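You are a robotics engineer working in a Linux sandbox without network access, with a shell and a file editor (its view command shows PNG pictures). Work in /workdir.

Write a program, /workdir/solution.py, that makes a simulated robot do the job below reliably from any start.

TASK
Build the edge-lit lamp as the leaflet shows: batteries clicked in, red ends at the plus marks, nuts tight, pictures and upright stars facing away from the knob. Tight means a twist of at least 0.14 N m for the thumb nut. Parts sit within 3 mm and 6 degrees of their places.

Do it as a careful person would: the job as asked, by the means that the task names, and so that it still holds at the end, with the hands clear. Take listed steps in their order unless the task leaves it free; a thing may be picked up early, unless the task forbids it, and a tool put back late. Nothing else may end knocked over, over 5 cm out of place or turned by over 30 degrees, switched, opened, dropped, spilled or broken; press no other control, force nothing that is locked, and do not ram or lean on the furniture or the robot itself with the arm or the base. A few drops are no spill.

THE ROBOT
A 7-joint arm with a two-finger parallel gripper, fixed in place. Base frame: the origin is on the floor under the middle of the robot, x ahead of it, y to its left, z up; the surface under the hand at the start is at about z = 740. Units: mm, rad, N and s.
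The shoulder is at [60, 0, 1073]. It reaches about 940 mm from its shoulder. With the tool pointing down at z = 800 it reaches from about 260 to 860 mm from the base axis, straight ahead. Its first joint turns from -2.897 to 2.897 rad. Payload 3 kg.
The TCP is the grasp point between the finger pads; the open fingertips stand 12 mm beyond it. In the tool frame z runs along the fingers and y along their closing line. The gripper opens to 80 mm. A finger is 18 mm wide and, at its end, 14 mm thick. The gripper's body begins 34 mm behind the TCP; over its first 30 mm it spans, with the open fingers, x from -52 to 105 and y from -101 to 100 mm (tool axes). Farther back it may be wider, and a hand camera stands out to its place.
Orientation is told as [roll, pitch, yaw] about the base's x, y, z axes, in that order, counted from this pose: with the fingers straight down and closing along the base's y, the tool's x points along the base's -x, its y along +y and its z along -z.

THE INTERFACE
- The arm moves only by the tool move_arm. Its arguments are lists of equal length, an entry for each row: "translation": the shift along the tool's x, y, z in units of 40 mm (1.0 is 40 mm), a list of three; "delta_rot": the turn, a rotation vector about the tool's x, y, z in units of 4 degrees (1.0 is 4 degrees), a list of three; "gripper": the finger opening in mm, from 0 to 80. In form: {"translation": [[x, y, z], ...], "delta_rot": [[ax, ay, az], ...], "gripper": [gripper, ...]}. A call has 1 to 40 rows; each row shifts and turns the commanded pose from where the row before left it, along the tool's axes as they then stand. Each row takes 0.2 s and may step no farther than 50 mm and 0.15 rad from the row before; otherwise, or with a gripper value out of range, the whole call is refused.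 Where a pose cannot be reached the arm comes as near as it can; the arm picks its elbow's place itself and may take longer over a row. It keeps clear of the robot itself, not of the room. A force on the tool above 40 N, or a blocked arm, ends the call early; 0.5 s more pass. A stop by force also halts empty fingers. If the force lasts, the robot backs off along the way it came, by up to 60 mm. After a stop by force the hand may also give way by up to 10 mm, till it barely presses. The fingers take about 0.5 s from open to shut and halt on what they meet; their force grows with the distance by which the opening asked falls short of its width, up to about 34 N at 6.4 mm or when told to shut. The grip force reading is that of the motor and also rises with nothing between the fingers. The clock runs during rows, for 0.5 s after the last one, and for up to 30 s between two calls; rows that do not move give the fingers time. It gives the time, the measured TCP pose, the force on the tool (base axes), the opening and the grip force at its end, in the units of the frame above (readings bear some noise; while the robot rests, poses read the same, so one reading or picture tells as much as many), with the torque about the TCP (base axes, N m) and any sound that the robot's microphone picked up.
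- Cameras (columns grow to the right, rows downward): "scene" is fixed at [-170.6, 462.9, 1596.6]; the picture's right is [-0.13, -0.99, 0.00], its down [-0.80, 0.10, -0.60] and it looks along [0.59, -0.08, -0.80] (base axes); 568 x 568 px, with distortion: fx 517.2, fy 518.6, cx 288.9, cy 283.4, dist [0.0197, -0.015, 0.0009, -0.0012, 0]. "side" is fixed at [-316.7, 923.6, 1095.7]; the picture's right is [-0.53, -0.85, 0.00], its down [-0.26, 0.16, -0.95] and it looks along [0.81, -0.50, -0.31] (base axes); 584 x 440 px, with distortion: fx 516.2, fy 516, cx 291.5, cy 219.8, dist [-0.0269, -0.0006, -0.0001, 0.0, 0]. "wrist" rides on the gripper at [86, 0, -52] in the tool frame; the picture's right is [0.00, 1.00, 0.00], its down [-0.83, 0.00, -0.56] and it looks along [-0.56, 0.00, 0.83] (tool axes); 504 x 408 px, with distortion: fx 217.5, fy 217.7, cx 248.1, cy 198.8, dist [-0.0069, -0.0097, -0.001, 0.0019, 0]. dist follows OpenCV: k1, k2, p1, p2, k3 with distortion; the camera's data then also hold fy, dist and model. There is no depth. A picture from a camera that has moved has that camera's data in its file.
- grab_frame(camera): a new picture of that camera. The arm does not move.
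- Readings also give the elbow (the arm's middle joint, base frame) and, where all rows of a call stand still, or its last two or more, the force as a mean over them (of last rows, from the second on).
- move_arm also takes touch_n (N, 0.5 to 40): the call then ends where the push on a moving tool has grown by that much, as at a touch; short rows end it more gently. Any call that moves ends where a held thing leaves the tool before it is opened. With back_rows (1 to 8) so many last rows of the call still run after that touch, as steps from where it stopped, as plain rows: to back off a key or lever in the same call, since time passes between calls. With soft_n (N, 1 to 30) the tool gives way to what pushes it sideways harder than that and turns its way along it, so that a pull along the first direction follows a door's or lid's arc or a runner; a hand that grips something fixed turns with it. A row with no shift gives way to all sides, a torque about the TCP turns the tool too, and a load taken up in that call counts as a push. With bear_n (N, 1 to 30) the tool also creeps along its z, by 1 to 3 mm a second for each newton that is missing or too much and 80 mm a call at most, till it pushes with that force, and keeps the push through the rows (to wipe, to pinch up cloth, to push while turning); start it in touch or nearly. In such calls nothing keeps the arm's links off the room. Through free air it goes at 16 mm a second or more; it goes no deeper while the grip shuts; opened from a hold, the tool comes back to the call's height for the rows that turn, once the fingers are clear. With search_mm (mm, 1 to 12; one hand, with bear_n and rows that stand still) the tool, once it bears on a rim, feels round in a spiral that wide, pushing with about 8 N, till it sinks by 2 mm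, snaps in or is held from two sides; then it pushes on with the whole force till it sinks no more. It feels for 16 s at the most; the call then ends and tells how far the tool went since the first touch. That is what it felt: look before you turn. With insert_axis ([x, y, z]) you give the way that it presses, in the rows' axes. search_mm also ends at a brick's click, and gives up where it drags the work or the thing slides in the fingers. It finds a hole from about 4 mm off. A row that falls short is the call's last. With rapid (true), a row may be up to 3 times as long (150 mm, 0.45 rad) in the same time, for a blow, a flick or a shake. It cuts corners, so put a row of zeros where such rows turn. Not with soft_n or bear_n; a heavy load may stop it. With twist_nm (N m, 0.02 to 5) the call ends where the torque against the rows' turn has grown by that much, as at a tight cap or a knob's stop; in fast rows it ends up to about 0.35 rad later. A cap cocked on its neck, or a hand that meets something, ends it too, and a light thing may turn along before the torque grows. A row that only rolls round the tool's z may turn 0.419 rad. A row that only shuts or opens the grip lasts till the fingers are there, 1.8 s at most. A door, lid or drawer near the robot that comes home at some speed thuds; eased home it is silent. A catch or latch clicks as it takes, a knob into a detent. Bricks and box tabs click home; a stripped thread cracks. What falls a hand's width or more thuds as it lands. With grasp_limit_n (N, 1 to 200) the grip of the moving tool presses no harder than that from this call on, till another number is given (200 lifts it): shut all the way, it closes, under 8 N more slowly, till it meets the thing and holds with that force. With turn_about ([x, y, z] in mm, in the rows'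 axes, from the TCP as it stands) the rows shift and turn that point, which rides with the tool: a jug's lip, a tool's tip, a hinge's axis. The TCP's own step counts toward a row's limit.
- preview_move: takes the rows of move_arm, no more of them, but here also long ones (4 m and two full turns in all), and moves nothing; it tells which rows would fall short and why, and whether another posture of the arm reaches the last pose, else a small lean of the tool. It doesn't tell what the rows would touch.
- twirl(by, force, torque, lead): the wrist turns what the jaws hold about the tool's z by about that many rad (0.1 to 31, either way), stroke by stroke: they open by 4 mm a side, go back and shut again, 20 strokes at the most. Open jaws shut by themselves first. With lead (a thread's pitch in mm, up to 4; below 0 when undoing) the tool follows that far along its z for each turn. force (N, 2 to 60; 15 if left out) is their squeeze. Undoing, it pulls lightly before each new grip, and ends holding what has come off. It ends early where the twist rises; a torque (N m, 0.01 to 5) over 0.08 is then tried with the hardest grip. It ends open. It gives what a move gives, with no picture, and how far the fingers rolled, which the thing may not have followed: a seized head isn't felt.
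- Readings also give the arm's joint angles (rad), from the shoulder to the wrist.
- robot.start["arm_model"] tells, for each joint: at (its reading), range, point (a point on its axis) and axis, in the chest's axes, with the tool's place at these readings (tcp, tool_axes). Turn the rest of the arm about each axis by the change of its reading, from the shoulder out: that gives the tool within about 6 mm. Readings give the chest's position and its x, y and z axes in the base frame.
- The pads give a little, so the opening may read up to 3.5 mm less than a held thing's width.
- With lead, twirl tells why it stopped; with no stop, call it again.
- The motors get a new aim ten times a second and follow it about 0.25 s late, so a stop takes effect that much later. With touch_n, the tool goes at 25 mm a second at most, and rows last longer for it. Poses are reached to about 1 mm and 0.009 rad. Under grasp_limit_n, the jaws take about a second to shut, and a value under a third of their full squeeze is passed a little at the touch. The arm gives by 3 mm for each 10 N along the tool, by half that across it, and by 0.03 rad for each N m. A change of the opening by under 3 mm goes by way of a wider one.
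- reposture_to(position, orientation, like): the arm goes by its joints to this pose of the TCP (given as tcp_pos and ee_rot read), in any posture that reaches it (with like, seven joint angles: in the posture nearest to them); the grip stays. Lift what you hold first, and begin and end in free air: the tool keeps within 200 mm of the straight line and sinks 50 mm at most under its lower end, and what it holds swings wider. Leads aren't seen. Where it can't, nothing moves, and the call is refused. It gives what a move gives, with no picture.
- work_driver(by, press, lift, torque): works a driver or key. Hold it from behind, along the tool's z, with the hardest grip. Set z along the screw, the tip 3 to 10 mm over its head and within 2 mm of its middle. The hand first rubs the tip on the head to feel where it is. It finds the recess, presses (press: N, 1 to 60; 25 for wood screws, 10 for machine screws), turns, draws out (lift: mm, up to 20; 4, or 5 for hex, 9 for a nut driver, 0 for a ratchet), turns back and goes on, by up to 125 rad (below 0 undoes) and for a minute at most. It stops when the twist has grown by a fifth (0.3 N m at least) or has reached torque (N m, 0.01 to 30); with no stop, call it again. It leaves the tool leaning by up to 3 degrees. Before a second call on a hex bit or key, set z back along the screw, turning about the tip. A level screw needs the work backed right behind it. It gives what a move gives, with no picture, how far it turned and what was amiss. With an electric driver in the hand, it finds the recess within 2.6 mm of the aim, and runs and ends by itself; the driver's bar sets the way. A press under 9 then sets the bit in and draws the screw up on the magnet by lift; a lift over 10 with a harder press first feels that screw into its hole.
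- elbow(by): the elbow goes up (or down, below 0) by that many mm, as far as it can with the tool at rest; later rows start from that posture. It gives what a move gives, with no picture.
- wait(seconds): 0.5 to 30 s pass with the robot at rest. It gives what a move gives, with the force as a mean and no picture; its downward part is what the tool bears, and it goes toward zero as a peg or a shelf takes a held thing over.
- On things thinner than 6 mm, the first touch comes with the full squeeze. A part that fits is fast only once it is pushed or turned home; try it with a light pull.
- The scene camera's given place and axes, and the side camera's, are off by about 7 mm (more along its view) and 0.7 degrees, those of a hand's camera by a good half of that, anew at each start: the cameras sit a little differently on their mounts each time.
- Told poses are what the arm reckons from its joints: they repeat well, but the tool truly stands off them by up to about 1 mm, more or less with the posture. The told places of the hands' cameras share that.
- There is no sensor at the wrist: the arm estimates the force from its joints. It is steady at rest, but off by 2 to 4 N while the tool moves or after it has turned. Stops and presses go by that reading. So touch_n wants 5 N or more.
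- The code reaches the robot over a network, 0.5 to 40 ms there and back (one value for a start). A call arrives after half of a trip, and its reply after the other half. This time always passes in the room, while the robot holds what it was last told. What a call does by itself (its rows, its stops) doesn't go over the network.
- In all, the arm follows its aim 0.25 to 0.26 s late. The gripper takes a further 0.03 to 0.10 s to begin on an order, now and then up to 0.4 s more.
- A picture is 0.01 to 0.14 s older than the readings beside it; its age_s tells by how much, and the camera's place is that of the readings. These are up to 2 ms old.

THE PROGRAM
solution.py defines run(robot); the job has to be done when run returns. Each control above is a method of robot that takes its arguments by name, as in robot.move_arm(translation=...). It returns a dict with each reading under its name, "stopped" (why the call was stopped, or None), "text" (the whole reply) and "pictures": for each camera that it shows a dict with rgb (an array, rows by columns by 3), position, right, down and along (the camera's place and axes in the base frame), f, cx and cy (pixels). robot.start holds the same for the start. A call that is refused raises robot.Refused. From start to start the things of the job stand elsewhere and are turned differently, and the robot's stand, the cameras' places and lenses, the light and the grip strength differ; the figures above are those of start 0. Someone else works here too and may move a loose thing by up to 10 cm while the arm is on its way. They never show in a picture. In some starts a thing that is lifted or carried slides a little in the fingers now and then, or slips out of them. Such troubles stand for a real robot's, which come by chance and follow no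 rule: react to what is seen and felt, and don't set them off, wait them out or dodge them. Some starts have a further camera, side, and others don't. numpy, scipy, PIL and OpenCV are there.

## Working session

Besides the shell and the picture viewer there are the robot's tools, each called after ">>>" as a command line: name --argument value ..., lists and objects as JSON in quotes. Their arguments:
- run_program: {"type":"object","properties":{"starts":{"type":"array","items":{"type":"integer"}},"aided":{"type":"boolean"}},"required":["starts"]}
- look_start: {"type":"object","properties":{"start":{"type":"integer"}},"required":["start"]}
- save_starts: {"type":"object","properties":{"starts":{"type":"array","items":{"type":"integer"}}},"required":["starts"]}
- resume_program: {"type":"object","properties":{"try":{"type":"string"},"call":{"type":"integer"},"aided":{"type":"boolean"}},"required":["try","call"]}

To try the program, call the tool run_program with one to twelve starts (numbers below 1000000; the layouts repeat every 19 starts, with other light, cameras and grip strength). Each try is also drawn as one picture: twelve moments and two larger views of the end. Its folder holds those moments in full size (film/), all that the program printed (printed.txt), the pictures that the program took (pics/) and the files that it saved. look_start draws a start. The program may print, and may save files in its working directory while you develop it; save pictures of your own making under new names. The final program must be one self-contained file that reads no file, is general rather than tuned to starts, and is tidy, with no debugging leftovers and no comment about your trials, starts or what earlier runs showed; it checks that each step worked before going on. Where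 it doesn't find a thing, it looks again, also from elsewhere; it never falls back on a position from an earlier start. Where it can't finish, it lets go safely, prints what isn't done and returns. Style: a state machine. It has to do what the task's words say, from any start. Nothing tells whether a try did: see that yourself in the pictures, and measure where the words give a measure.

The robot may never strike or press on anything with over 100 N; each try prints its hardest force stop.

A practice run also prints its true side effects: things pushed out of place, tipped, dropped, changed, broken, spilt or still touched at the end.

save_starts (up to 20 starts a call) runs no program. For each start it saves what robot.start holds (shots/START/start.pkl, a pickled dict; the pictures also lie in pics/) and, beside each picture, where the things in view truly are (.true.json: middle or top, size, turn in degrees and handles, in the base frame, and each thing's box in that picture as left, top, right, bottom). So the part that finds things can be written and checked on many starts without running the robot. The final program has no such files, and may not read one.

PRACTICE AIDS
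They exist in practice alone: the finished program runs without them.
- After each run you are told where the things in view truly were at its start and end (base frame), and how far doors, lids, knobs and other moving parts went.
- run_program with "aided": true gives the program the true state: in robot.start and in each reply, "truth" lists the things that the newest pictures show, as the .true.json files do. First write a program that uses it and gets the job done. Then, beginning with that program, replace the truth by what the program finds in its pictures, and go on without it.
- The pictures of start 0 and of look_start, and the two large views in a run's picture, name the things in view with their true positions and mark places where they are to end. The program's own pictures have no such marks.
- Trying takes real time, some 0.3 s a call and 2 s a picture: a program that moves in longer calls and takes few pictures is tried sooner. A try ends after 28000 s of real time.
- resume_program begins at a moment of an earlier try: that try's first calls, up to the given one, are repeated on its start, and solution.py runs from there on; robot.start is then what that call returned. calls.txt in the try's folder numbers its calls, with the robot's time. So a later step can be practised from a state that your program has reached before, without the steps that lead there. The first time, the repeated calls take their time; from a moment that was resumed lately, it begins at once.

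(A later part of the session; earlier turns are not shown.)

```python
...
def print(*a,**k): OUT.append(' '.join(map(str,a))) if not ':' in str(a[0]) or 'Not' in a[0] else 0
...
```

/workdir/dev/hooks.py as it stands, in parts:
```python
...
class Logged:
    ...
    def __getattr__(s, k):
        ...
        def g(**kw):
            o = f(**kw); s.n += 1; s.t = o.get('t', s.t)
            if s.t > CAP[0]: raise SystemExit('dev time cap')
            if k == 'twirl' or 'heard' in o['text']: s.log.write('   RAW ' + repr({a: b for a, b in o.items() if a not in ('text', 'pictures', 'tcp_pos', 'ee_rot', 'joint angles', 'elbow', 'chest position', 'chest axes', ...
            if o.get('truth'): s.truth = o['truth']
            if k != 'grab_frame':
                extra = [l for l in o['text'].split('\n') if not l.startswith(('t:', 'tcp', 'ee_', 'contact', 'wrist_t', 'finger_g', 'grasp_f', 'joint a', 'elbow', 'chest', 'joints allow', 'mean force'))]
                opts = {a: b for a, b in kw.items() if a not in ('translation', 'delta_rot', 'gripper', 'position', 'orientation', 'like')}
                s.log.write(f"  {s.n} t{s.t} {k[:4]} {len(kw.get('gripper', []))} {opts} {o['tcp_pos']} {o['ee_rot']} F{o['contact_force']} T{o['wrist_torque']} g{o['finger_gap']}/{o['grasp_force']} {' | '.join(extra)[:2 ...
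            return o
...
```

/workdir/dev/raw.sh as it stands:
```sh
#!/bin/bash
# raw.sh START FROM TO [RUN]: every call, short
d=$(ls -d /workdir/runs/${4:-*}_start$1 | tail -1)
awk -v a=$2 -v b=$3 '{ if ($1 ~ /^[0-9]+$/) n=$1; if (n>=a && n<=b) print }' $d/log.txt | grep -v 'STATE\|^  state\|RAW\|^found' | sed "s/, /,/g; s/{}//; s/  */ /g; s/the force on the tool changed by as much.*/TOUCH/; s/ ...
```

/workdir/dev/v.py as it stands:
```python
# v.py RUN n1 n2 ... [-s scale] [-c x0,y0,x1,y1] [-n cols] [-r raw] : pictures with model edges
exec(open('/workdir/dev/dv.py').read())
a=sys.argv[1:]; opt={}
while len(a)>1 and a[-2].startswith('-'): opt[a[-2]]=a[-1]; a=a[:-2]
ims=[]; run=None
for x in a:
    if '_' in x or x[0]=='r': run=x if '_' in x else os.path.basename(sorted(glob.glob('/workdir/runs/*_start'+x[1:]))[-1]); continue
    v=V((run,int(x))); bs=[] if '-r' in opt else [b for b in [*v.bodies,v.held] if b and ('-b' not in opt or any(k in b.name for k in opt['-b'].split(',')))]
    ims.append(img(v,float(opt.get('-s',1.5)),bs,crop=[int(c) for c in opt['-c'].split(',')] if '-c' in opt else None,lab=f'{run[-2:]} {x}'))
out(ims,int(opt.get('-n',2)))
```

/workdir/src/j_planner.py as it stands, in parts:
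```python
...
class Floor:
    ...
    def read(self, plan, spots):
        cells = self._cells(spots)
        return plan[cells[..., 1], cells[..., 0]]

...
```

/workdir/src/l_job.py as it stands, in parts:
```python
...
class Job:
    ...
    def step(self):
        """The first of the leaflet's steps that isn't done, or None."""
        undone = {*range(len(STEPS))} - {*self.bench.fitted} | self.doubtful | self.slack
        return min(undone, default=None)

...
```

```bash
cd /workdir && sed -i "s/'joints allow', 'mean force'/'joints allow', 'mean force', 'stops so far'/" dev/hooks.py; sed -i 's/| cut -c1-150/| sed "s\/stops so far.*\/\/" | cut -c1-150/' dev/raw.sh; dev/raw.sh 40 286 296 | cut -c1-110; dev/raw.sh 40 357 383 | cut -c1-130 | grep -v "repo\|picture"; grep -A3 "^  382 " runs/019_start40/log.txt | cut -c1-400 | head -2; python dev/v.py r40 296 299 305 366 -r 1 -s 1.0
```

```text
 286 m 4 [153.3,606.7,892.7] [0.0,0.751,2.923] F[0.2,-1.0,-1.7] g17.3/36.1 
 287 repo 0 [160.0,627.5,981.6] [0.003,-0.826,2.353] F[-5.2,0.9,-2.2] g17.3/35.7 
 288 m 11 [160.1,627.6,882.2] [-0.002,-0.822,2.358] F[-4.1,2.2,-1.0] g17.3/35.9 
 289 m 3 [160.5,627.9,860.7] [-0.002,-0.822,2.358] F[-5.2,0.5,3.1] g17.3/35.9 
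 290 m 7 {6} [160.8,627.4,846.8] [0.0,-0.824,2.358] F[1.5,-1.9,1.6] g17.3/35.8 
 291 m 2 GRIP [160.9,627.4,846.9] [-0.002,-0.822,2.358] F[1.8,-0.5,-2.2] g29.2/0.0 
 292 m 4 [175.6,612.4,865.3] [-0.002,-0.822,2.358] F[-0.5,0.0,-3.0] g29.2/0.1 
 294 repo 0 [160.7,591.6,1059.6] [0.002,0.22,1.405] F[3.3,-1.7,-7.0] g29.2/0.1 
 295 m 2 [160.7,591.6,1059.6] [0.002,0.22,1.405] F[3.2,-0.5,-7.0] g0.0/26.2 
 296 picture
 seen base [-0.4 0.2 0.2 -0.3 0. -0.4] 0.92
 held [-0.1 0. 0.3 1.3 -9. 1.2] 0.95
 358 m 40 [483.1,492.4,774.7] [0.182,0.039,-0.74] F[0.9,3.6,-4.9] g13.2/35.7 
 359 m 18 [482.6,493.4,772.9] [0.183,0.014,-0.75] F[-1.5,0.9,-3.1] g13.2/36.2 
 entered [-0.7 -0.3 0.3 -1.6 5.9 -2.3]
 360 m 2 {8.0} [482.7,493.7,771.8] [0.183,0.002,-0.754] F[-0.2,-1.4,2.7] g13.2/35.8 
 short -0.4
 361 m 2 GRIP [482.8,494.2,772.3] [0.185,0.002,-0.752] F[1.6,1.8,-1.7] g16.5/0.9 
 362 m 4 [481.0,491.4,799.6] [0.184,0.009,-0.754] F[2.5,-0.4,-1.5] g16.2/0.0 
 363 m 1 [480.8,491.5,816.9] [0.183,0.009,-0.752] F[2.0,-1.6,-1.1] g16.2/0.0 
 365 m 2 [519.4,534.0,944.1] [0.002,0.101,0.857] F[2.0,-2.1,7.5] g16.2/0.1 
 seen base [ 0. 2. 0.1 -0.2 0.1 3. ] 0.94
 SEATED green bar [ -0. -0.3 4.6 301.9 5.2 1.1] 0.64
 368 m 2 [484.1,492.8,829.1] [0.0,0.005,0.815] F[0.9,-3.6,9.9] g16.2/0.0 
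 seen base [-0.1 0.2 0.1 -0.1 -0.4 0.5] 0.89
 370 m 5 [484.0,492.6,799.0] [0.002,-0.004,0.815] F[3.6,-1.6,6.9] g0.0/27.0 
 371 m 12 {10} [485.5,494.8,783.6] [0.002,-0.01,0.815] F[-0.3,0.7,7.9] g0.0/26.9 
 372 m 4 [483.8,493.4,808.1] [0.002,-0.004,0.815] F[-1.3,-1.1,-0.6] g0.0/27.5 
 PROUD green bar 3.1983676828353964
SETBACK the green bar does not sit in its place
 373 m 2 GRIP [483.9,493.5,808.2] [0.002,-0.004,0.815] F[-1.1,-0.6,1.4] g11.9/0.1 
 374 m 3 [483.9,493.1,838.2] [0.002,-0.004,0.815] F[-0.1,-0.9,-0.2] g11.9/0.2 
 376 m 2 [521.3,535.6,944.2] [0.001,0.101,0.861] F[-3.4,-1.3,1.3] g11.9/0.0 
 seen base [ 0. -0.1 -0. -0.2 0. -0.2] 0.95
 379 m 2 [483.5,493.2,829.2] [0.0,-0.002,0.817] F[-2.4,-0.4,1.7] g11.9/0.0 
 seen base [-0.2 -0.1 0.1 0.1 -0.4 0.1] 0.9
 381 m 5 [483.5,492.9,798.4] [0.0,0.0,0.816] F[-2.6,-0.4,1.8] g0.0/27.6 
 382 m 12 {10} [484.0,493.9,780.5] [0.002,-0.005,0.817] F[0.8,-2.7,2.5] g0.0/0.5 
 383 m 4 [484.3,493.3,810.5] [0.002,-0.005,0.817] F[0.1,1.2,-2.5] g0.0/0.1 
 PROUD green bar 0.09836768283537367
STEP 3 battery cost 1.5 grip [0. 0. 5.] [ 0. 0. -1.] 1.0 skew [0. 0. 0.]
  382 t551.1 move 12 {'touch_n': 10} [484.0, 493.9, 780.5] [0.002, -0.005, 0.817] F[0.8, -2.7, 2.5] T[0.12, 0.2, -0.11] g0.0/0.5 stops so far: 1, the hardest at 40 N | stopped in row 12: the force on the tool passed its limit at 40 N (the readings are from after the stop); the commanded pose is now the measured one
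  383 t552.5 move 4 {} [484.3, 493.3, 810.5] [0.002, -0.005, 0.817] F[0.1, 1.2, -2.5] T[-0.09, -0.09, -0.24] g0.0/0.1 stops so far: 1, the hardest at 40 N
```

View /workdir/pics/a.png

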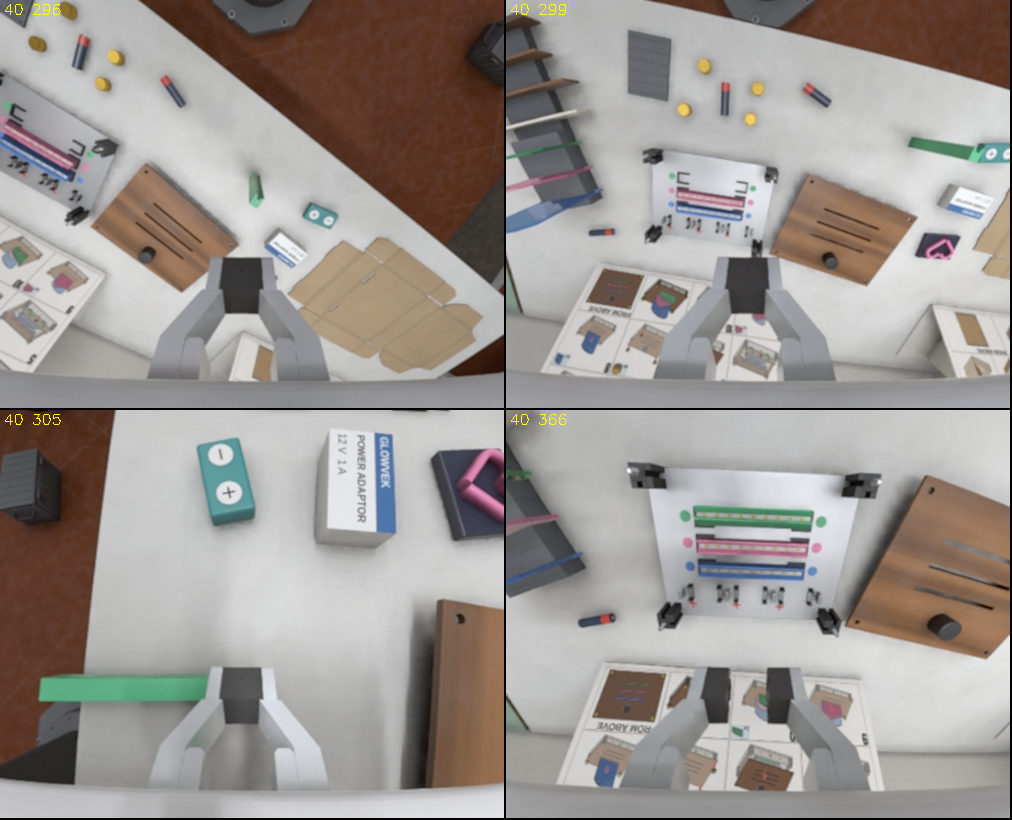

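```bash
cd /workdir && python - <<'E'
import re,glob,collections
D=collections.defaultdict(list)
for f in sorted(glob.glob('runs/01[69]_*/log.txt')):
    L=open(f).read().split('\n'); pt=pg=None; step=''; want=False; o=[]
    for l in L:
        if l.startswith('STEP'): step=' '.join(l.split()[2:4]) if 'PARK' not in l else 'park'
        m=re.match(r'\s+\d+ t([\d.]+) (\w+) (\d+) .* g([\d.]+)/',l)
        if m:
            t,g=float(m[1]),float(m[4])
            if 'grasp_limit' in l and pg and g>pg and pg>1: D[round(g-pg)].append(round(t-pt,1)); want=step.endswith('bar'); dg=g-pg
            pt,pg=t,g
        if want and l.startswith(' seen base'):
            v=re.findall(r'-?[\d.]+',l); o.append(f'{step[:2]}{dg:.1f}:{float(v[1]):+.1f}'); want=False
    print(f[5:16],*o)
for k in sorted(D): print(k,collections.Counter(D[k]).most_common(5))
E
```

```text
016_start38 pi12.0:-0.6 bl3.1:-1.8 gr3.1:+2.7
016_start39 pi12.0:-0.6 bl3.0:-1.2 gr3.0:+0.7
016_start40 pi11.9:+0.0 bl3.0:-1.1 gr12.1:+0.4
016_start41 pi12.0:-0.7 pi12.2:+0.1 pi12.0:+0.0 bl3.2:-2.4
016_start42 pi12.0:+0.0 bl3.6:-2.5 gr3.3:+1.5
016_start43 pi11.9:-1.3 bl3.0:-2.3 gr11.5:-0.1
016_start44 pi12.0:+0.1 bl3.1:-0.4 gr3.1:+1.0
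016_start46 pi12.0:-0.1 bl3.0:-0.9 gr3.3:+2.4
016_start47 pi12.0:-0.0 bl3.1:-1.1 gr3.3:+2.5
016_start48 pi12.1:+0.2 bl3.5:-1.9 gr3.3:+1.6
016_start50
016_start51
019_start40 gr3.3:+2.0
3 [(0.9, 8), (1.4, 5), (1.0, 3), (1.3, 3), (1.8, 1)]
4 [(0.9, 3), (1.4, 2)]
5 [(1.6, 5), (1.5, 3), (1.8, 2), (1.4, 2), (1.9, 2)]
6 [(1.5, 1), (1.6, 1), (1.4, 1)]
8 [(1.2, 1), (1.1, 1)]
12 [(1.1, 42), (1.2, 23), (0.9, 13), (1.5, 9), (1.0, 6)]
```

```bash
cd /workdir; ls; wc -l src/*.py dev/hooks.py; cat build.sh; cat dev/hooks.py; cat dev/ed.py; cat dev/raw.sh dev/n.sh
```

```text
build.sh
dev
pics
runs
shots
solution.py
src
src_016
src_ctx4
start0
tr.py
   100 src/a_geometry.py
   103 src/b_solids.py
   103 src/c_parts.py
   202 src/d_view.py
   140 src/e_arm.py
   180 src/f_finder.py
   213 src/g_kinds.py
   152 src/h_bench.py
   143 src/i_worker.py
   192 src/j_planner.py
   274 src/k_handler.py
   390 src/l_job.py
    54 dev/hooks.py
  2246 total
#!/bin/bash
# build.sh FILES... -> solution.py
cd /workdir; cat "$@" > solution.py; python -c "import ast;ast.parse(open('solution.py').read())" && wc -l solution.py


# ---- development hooks (not part of the final program)
import pickle, time, sys
RESUME_FOR = 330
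np.set_printoptions(precision=2, suppress=True, linewidth=200)
class Logged:
    """counts calls, logs them"""
    def __init__(s, robot): s.r = robot; s.n = 0; s.start = robot.start; s.Refused = robot.Refused; s.log = open('log.txt', 'w'); s.t = 0; s.truth = None
    def __getattr__(s, k):
        f = getattr(s.r, k)
        def g(**kw):
            o = f(**kw); s.n += 1; s.t = o.get('t', s.t)
            if s.t > CAP[0]: raise SystemExit('dev time cap')
            if k == 'twirl' or 'heard' in o['text']: s.log.write('   RAW ' + repr({a: b for a, b in o.items() if a not in ('text', 'pictures', 'tcp_pos', 'ee_rot', 'joint angles', 'elbow', 'chest position', 'chest axes', 'truth')})[:700] + '\n')
            if o.get('truth'): s.truth = o['truth']
            if k != 'grab_frame':
                extra = [l for l in o['text'].split('\n') if not l.startswith(('t:', 'tcp', 'ee_', 'contact', 'wrist_t', 'finger_g', 'grasp_f', 'joint a', 'elbow', 'chest', 'joints allow', 'mean force', 'stops so far'))]
                opts = {a: b for a, b in kw.items() if a not in ('translation', 'delta_rot', 'gripper', 'position', 'orientation', 'like')}
                s.log.write(f"  {s.n} t{s.t} {k[:4]} {len(kw.get('gripper', []))} {opts} {o['tcp_pos']} {o['ee_rot']} F{o['contact_force']} T{o['wrist_torque']} g{o['finger_gap']}/{o['grasp_force']} {' | '.join(extra)[:260]}\n"); s.log.flush()
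            return o
        return g
LOG = None; CAP = [3600]
def note(*a):
    LOG.log.write(' '.join(str(x) for x in a) + '\n'); LOG.log.flush()
_pic = Worker.picture
def _picture(self):
    p = dict(self.arm.picture('wrist')); p['tcp'] = self.arm.pose[:3, 3].copy(); p['gap'] = self.arm.gap; p['mount'] = self.mount
    p['bodies'] = [(b.name, b.pose) for b in self.bench.bodies()]; p['quarters'] = [qi(b) for b in self.bench.bodies()]; p['held'] = self.held and (self.held.name, self.held.pose); p['table'] = self.bench.table
    p['truth'] = LOG.truth
    pickle.dump(p, open(f'v{LOG.n:04d}.pkl', 'wb')); note(f'  {LOG.n} picture')
    return View(p, p['tcp'], p['gap'], self.mount)
Worker.picture = _picture
def qi(p): return [q.solids for q in p.postures].index(p.solids) if p.postures else 0
def six(a, b): return (offset(a, b) * [1, 1, 1, 1e3, 1e3, 1e3]).round(1)
def dump(job):
    w = job.hand; B = w.bench; F = job.floor
    pickle.dump(dict(mount=w.mount, table=B.table, aim=w.arm.aim, opening=w.arm.opening, fixed=[b.pose for b in (B.base, B.rack, B.mat, B.battens)], loose=[(p.name, p.pose) for p in B.loose], quarters=[qi(p) for p in B.loose], upset=B.upset, leaning=job.leaning,
        fitted={i: (p.name, p.pose) for i, p in B.fitted.items()}, floor=(F.corner, F.strange), home=job.rack_home, sets=(job.doubtful, job.felt, job.slack)), open(f's{LOG.n:04d}.pkl', 'wb')); note('  state', LOG.n)
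def restore_bench(B, s):
    B.table = s['table']; B.base.pose, B.rack.pose, B.mat.pose, B.battens.pose = s['fixed']; B.loose = [(B.kinds[n].postures[q] if q else B.kinds[n]).at(p) for (n, p), q in zip(s['loose'], s.get('quarters', [0] * 99))]; B.upset = s.get('upset', set()); B.fitted = {i: B.kinds[n].at(p) for i, (n, p) in s['fitted'].items()}
    F = Floor.__new__(Floor); F.bench = B; F.corner, F.strange = s['floor']; st = np.arange(0, 1400, CELL); F.spots = F.corner + st + 1j * st[:, None]; return F
def restore(job, f):
    s = pickle.load(open(f, 'rb')); w = job.hand; w.mount, w.arm.aim, w.arm.opening, job.rack_home = s['mount'], s['aim'], s['opening'], s['home']; job.floor = restore_bench(job.bench, s); job.doubtful, job.felt, job.slack = s.get('sets', (set(), set(), set())); job.leaning = s.get('leaning', {})
def run(robot):
    global LOG
    LOG = Logged(robot); job = Job(LOG)
    import glob
    if robot.start['t'] > 0:
        for f in sorted(glob.glob('/workdir/runs/*/s0*.pkl'), reverse=True):
            if norm(pickle.load(open(f, 'rb')).get('aim', np.eye(4))[:3, 3] - robot.start['tcp_pos']) < 2.2 and any(f' t{robot.start["t"] - d:.1f} ' in open(f[:-9] + 'log.txt').read() for d in (0, .1, .2, .3)):
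                LOG.n = int(f[-8:-4]); CAP[0] = robot.start['t'] + RESUME_FOR; restore(job, f); note('restored', f); return job.run(State.CHOOSE)
        raise SystemExit('no state')
    job.run()
def edit(p, *pairs):
    s=open(p).read()
    for a,b in pairs:
        if isinstance(a,tuple):
            i=s.index(a[0]); j=s.index(a[1],i) if a[1] else len(s); s=s[:i]+b+s[j:]
        else:
            assert s.count(a)==1,(p,a,s.count(a)); s=s.replace(a,b)
    open(p,'w').write(s)
#!/bin/bash
# raw.sh START FROM TO [RUN]: every call, short
d=$(ls -d /workdir/runs/${4:-*}_start$1 | tail -1)
awk -v a=$2 -v b=$3 '{ if ($1 ~ /^[0-9]+$/) n=$1; if (n>=a && n<=b) print }' $d/log.txt | grep -v 'STATE\|^  state\|RAW\|^found' | sed "s/, /,/g; s/{}//; s/  */ /g; s/the force on the tool changed by as much.*/TOUCH/; s/'//g; s/{grasp_limit_n: 200.0}/GRIP/; s/ T\[[^]]*\]//; s/: /:/g; s/ t[0-9.]* / /; s/move/m/; s/{touch_n:/{/; s/stopped in row/@/" | sed "s/stops so far.*//" | cut -c1-150
#!/bin/bash
# n.sh START FROM TO [RUN]: notes only
/workdir/dev/raw.sh "$@" | awk '/^ [0-9]+ /{n=$1; if ($0 !~ /@|stop/) next} {print n":"$0}' | sed 's/ skew.*//; s/\. / /g; s/  */ /g' | cut -c1-120
```

```bash
cd /workdir; cat src/a_geometry.py src/b_solids.py src/c_parts.py
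```

```text
"""Builds the edge-lit lamp in the leaflet's order, guided by the wrist camera and by touch.

Lengths are in mm and angles in rad. Poses are 4 x 4 matrices. In the lamp's own frame x runs
to the right as seen from the front, y towards the batteries, and z up from the base plate.
"""
import copy
import math
from collections import Counter
from enum import Enum, auto
from functools import lru_cache
from itertools import product

import cv2
import numpy as np

cv2.setNumThreads(1)

# ---------------------------------------------------------------------------- geometry

UP = np.array([0.0, 0.0, 1.0])
FINGERS_DOWN = np.diag([-1.0, 1.0, -1.0, 1.0])
inv = np.linalg.inv
norm = np.linalg.norm


def shift(x=0.0, y=0.0, z=0.0):
    pose = np.eye(4)
    pose[:3, 3] = x, y, z
    return pose


def turn(x=0.0, y=0.0, z=0.0):
    """The turn by a rotation vector."""
    pose = np.eye(4)
    pose[:3, :3] = cv2.Rodrigues(np.array([x, y, z], float))[0]
    return pose


def flat(x, y, z, yaw):
    """A level pose."""
    return shift(x, y, z) @ turn(z=yaw)


def nudge(six):
    return shift(*six[:3]) @ turn(*six[3:])


def offset(a, b):
    """The shift and rotation vector that lead from pose a to pose b, in a's axes."""
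    step = inv(a) @ b
    return np.r_[step[:3, 3], cv2.Rodrigues(step[:3, :3])[0].ravel()]


def apply(pose, points):
    return np.asarray(points, float) @ pose[:3, :3].T + pose[:3, 3]


def lattice(xs, ys, zs):
    return np.array(list(product(*map(np.atleast_1d, (xs, ys, zs)))), float).reshape(-1, 3)


def in_plan(points):
    """Points seen from above, as complex numbers."""
    return np.asarray(points)[..., :2] @ [1, 1j]


def yaw_of(pose):
    return math.atan2(-pose[0, 1], pose[1, 1])


def wrap(angle):
    return (angle + math.pi) % (2 * math.pi) - math.pi


def unit(vector):
    return vector / np.maximum(norm(vector, axis=-1, keepdims=True), 1e-9)


def raised(pose, height):
    return shift(z=height) @ pose


def hand_at(point, yaw, lean=0.0):
    """A tool pose with the camera looking towards yaw; a positive lean points the fingers that way too."""
    return flat(*point, yaw) @ turn(y=-lean) @ FINGERS_DOWN


def least_squares(misfit, sigma, start=None, rounds=4, spread=0.3):
    """Robust Gauss-Newton fit of parameters that are expected within sigma of zero."""
    x = np.zeros(len(sigma)) if start is None else start.copy()
    steps = np.minimum(sigma, 1e-3)
    for _ in range(rounds):
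        error = misfit(x)
        slope = np.stack([(misfit(x + step * axis) - error) / step
                          for step, axis in zip(steps, np.eye(len(x)))], 1)
        scale = max(spread, 1.5 * np.median(np.abs(error)))
        weight = 0.25 / (scale ** 2 + error ** 2) * scale ** 2 / (scale ** 2 + 0.1 * error ** 2)
        normal = slope.T @ (slope * weight[:, None]) + np.diag(sigma ** -2.0)
        x -= np.linalg.solve(normal, slope.T @ (weight * error) + x / sigma ** 2)
    return x, np.sqrt(np.diag(inv(normal)))


# ---------------------------------------------------------------------------- solid models

FAR = 40.0
# Colours relative to the table's, as red, green, blue.
TONES = {
    "pale": (1.0, 1.0, 1.0), "print": (0.45, 0.3, 0.22), "black": (0.15, 0.15, 0.15),
    "green": (0.15, 0.6, 0.33), "pink": (0.8, 0.3, 0.52), "blue": (0.17, 0.35, 0.72),
    "red": (0.8, 0.2, 0.17), "navy": (0.17, 0.2, 0.3), "wood": (0.55, 0.36, 0.23),
    "birch": (1.0, 0.97, 0.82), "brass": (0.65, 0.46, 0.08), "slot": (0.15, 0.1, 0.07),
    "grey": (0.3, 0.32, 0.35), "steel": (0.7, 0.7, 0.72), "unknown": (math.nan,) * 3,
}


class Solid:
    """A convex prism: an outline in x and y, drawn along z and then placed."""

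    def __init__(self, outline, low, high, tone, place=np.eye(4), spacing=2.5):
        outline = cv2.convexHull(np.array(outline, np.float32))[:, 0].astype(float)
        count = len(outline)
        sides = unit(np.roll(outline, -1, 0) - outline) @ [[0, -1, 0], [1, 0, 0]]
        bottom, top = (np.c_[outline, np.full(count, z)] for z in (low, high))
        self.shade, self.tone = tone, np.array(TONES[tone])
        self.corners = apply(place, np.vstack([bottom, top]))
        self.normals = np.vstack([sides, -UP, UP]) @ place[:3, :3].T
        self.levels = (self.corners @ self.normals.T).max(0)
        points, tangents, faces = [], [], []
        for i in range(count):
            j = (i + 1) % count
            for a, b, pair in ((i, j, (i, count)), (count + i, count + j, (i, count + 1)), (j, count + j, (i, j))):
                line = self.corners[b] - self.corners[a]
                n = max(1, round(norm(line) / spacing)) if norm(line) > 0.5 else 0
                points += [self.corners[a] + line * (k + 0.5) / n for k in range(n)]
                tangents += [unit(line)] * n
                faces += [self.normals[list(pair)]] * n
        self.points, self.tangents, self.faces = np.array(points), np.array(tangents), np.array(faces)
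        cap = apply(place, lattice(*(np.arange(a + 8, b - 6, 8) for a, b in zip(outline.min(0), outline.max(0))), high))
        self.cap = cap[self.distances(cap) < 0.01]

    def depths(self, eye, rays):
        """How far along each ray the solid is met; infinite for a miss."""
        towards = rays @ self.normals.T
        with np.errstate(divide="ignore", invalid="ignore"):
            reach = (self.levels - self.normals @ eye) / towards
        enter = np.where(towards < 0, reach, 0.0).max(1)
        leave = np.where(towards >= 0, reach, np.inf).min(1)
        return np.where(enter < leave, enter, np.inf)

    def placed(self, pose):
        twin = copy.copy(self)
        twin.corners, twin.points, twin.cap = (apply(pose, p) for p in (self.corners, self.points, self.cap))
        twin.normals, twin.tangents, twin.faces = (v @ pose[:3, :3].T for v in (self.normals, self.tangents, self.faces))
        twin.levels = self.levels + twin.normals @ pose[:3, 3]
        return twin

    def distances(self, points):
        """A lower bound of each point's distance from the solid."""
        return (points @ self.normals.T - self.levels).max(1)


ALONG_X = np.array([[0, 0, 1, 0], [1, 0, 0, 0], [0, 1, 0, 0], [0, 0, 0, 1.0]])
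ALONG_Y = np.array([[1, 0, 0, 0], [0, 0, -1, 0], [0, 1, 0, 0], [0, 0, 0, 1.0]])


def box(xs, ys, zs, tone, spacing=2.5):
    return Solid(list(product(xs, ys)), min(zs), max(zs), tone, spacing=spacing)


def disc(x, y, radius, zs, tone, place=np.eye(4), sides=24):
    angles = np.arange(sides) * 2 * math.pi / sides
    return Solid(np.c_[x + radius * np.cos(angles), y + radius * np.sin(angles)], *zs, tone, place)


def span(middle, half):
    return middle - half, middle + half


class Body:
    """A rigid thing made of solids, at a pose; the pose is None while it is not known."""

    # A part that can topple has several postures; each but the upright one names the next on the way to upright.
    postures, better = (), None

    def __init__(self, name, solids, pose=None):
        self.name, self.solids, self.pose = name, solids, pose
        self.corners = np.vstack([solid.corners for solid in solids])
        points = np.vstack([self.corners] + [part for solid in solids for part in (solid.points, solid.cap)])
        self.points = points[np.unique(np.floor(points / 3), axis=0, return_index=True)[1]]

    def distance(self, points):
        """How near the points come to the body."""
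        local = apply(inv(self.pose), points)
        local = local[((local > self.corners.min(0) - FAR) & (local < self.corners.max(0) + FAR)).all(1)]
        return min(solid.distances(local).min(initial=FAR) for solid in self.solids)

    def apart(self, others, distance):
        return all(norm((self.pose - other.pose)[:2, 3]) > distance for other in others)

    def at(self, pose):
        twin = copy.copy(self)
        twin.pose = pose
        return twin


# ---------------------------------------------------------------------------- the kit

PLATE_HEIGHT = 11.0
POST_HEIGHT = 33.8
DECK_THICKNESS = 5.0
DECK_TOP = POST_HEIGHT + DECK_THICKNESS
STUD_TOP = 47.0
GROOVE_FLOOR = 11.5
ROWS = {"blue": 16.0, "pink": -12.0, "green": -40.0}
CLIPS = (-57.0, 0.0, 57.0)
CLIP_ROW, CLIP_HEIGHT = 48.0, 10.8
STUDS = [(-103.0, 78.0), (103.0, 78.0), (103.0, -78.0), (-103.0, -78.0)]
KNOB = (0.0, 52.0)
PANE_TOPS = {
    "blue": [(-58, 138), (-40, 152), (0, 152), (35, 140), (58, 118)],
    "pink": [(-58, 62), (24, 118), (58, 85.3)],
    "green": [(-58, 80), (-25, 80), (20, 70.5), (58, 55)],
}
PANELS = {"left panel": (141, "print"), "right panel": (141, "print"),
          "long panel": (191, "print"), "star panel": (191, "birch")}
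BATTEN_HEIGHT = 20.0
MAT_THICKNESS = 5.0
RACK_FLOOR = 6.0
RACK_SLOTS = {"left panel": -132.0, "right panel": -88.0, "long panel": -44.0, "star panel": 0.0,
              "green pane": 44.0, "pink pane": 88.0, "blue pane": 132.0}
FINGERTIP = 12.0


def base_solids():
    solids = [box((-110, 110), (-85, 85), (-PLATE_HEIGHT, 0), "pale", 6)]
    for (x, y) in STUDS:
        for xs, ys in (((95.9, 110), (70.9, 85)), ((90, 95.9), (79.5, 85)), ((90, 95.9), (70.9, 74.5)),
                       ((90, 99.5), (65, 70.9)), ((104.5, 110), (65, 70.9))):
            solids.append(box(np.copysign(xs, x), np.copysign(ys, y), (0, POST_HEIGHT), "black"))
        solids.append(disc(x, y, 2.5, (POST_HEIGHT, STUD_TOP), "unknown", sides=8))
    for side, (tone, y) in product((-1, 1), ROWS.items()):
        solids.append(disc(side * 74, y, 6.1, (0, 0.1), tone))
        solids.append(box((side * 60.6, side * 63.6), span(y, 10.6), (0, 5.8), "black"))
        solids += [box((side * 42, side * 60.6), span(y + wall, 1.5), (0, 5.8), "black") for wall in (-9.1, 9.1)]
    for x, end in product(CLIPS, (-18, 18)):
        solids += [box(span(x + end, 3), span(CLIP_ROW + jaw, 1.5), (0, 11.2), "black") for jaw in (-8.9, 8.9)]
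        solids.append(box(span(x + end, 3), span(CLIP_ROW, 7.4), (0, 3), "unknown"))
    solids += [box(span(x, 2), span(CLIP_ROW, 6), (0, 15), "unknown") for x in (-85.5, -28.5, 28.5, 85.5)]
    return solids


def bar_solids(tone):
    walls = [Solid([(side * 2.4, GROOVE_FLOOR), (side * 7, GROOVE_FLOOR), (side * 7, 18), (side * 5.2, 17.9)],
                   -60, 60, tone, ALONG_X) for side in (-1, 1)]
    strip = box((-58, 58), (-2.3, 2.3), (GROOVE_FLOOR, GROOVE_FLOOR + 0.3), "pale")
    return [box((-60, 60), (-7, 7), (0, GROOVE_FLOOR), tone, 1.5), *walls, strip]


def battery_solids():
    return [disc(0, 0, 7, (-24, 12.2), "navy", ALONG_X), disc(0, 0, 7, (12.2, 24), "red", ALONG_X)]


def panel_solids(length, tone):
    return [box(span(0, length / 2), (-2, 2), (0, 33), tone, 1.3)]


def deck_solids():
    solids = [box((-114, 114), (-89, 89), (0, DECK_THICKNESS), "wood"),
              disc(*KNOB, 14, (DECK_THICKNESS, 26.3), "black")]
    face = (DECK_THICKNESS, DECK_THICKNESS + 0.05)
    solids += [box((-58.9, 58.9), span(y, 2.6), face, "slot") for y in ROWS.values()]
    return solids + [disc(x, y, 3.2, face, "unknown", sides=8) for x, y in STUDS]


def nut_solids():
    return [disc(0, 0, 10.6, (0, 11.5), "brass"), disc(0, 0, 8.7, (11.5, 14), "brass")]


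def pane_solids(tone):
    return [Solid([(-58, 0), (58, 0), *PANE_TOPS[tone]], -2, 2, tone, ALONG_Y, 1.3)]


def rack_solids():
    return [box((-45, 45), (-150, 22), (-RACK_FLOOR, 12), "grey"), box((-45, 45), (22, 150), (-RACK_FLOOR, 28), "grey")]


def mat_solids():
    return [box((-32, 32), (-43, 43), (0, MAT_THICKNESS), "grey")]


@lru_cache(maxsize=None)
def fingers(gap):
    """The two fingers at an opening, in the tool's axes."""
    outlines = (((0, FINGERTIP), (13.8, FINGERTIP), (15.3, -5), (0, -5)),
                ((8, -5), (15.3, -5), (25, -20), (26, -36), (9, -36)))
    return Body("fingers", [Solid([(side * (gap / 2 + y), z) for y, z in outline], -9.5, 9.5, "unknown", ALONG_X)
                            for outline in outlines for side in (-1, 1)])


PALM = Body("palm", [
    Solid([(-19, -35), (19, -35), (31, -70), (31, -105), (-31, -105), (-31, -70)], -102, 102, "unknown", ALONG_Y, 4),
    Solid([(96, -44), (114, -62), (92, -88), (30, -95), (30, -82), (74, -60)], -16, 16, "unknown", ALONG_Y, 4),
    box((-53, -25), (-22, 22), (-86, -47), "unknown", 4),
    disc(0, 0, 48, (-260, -105), "unknown", sides=12),
    box((-48, 80), (-48, 88), (-145, -105), "unknown", 8),
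])
```

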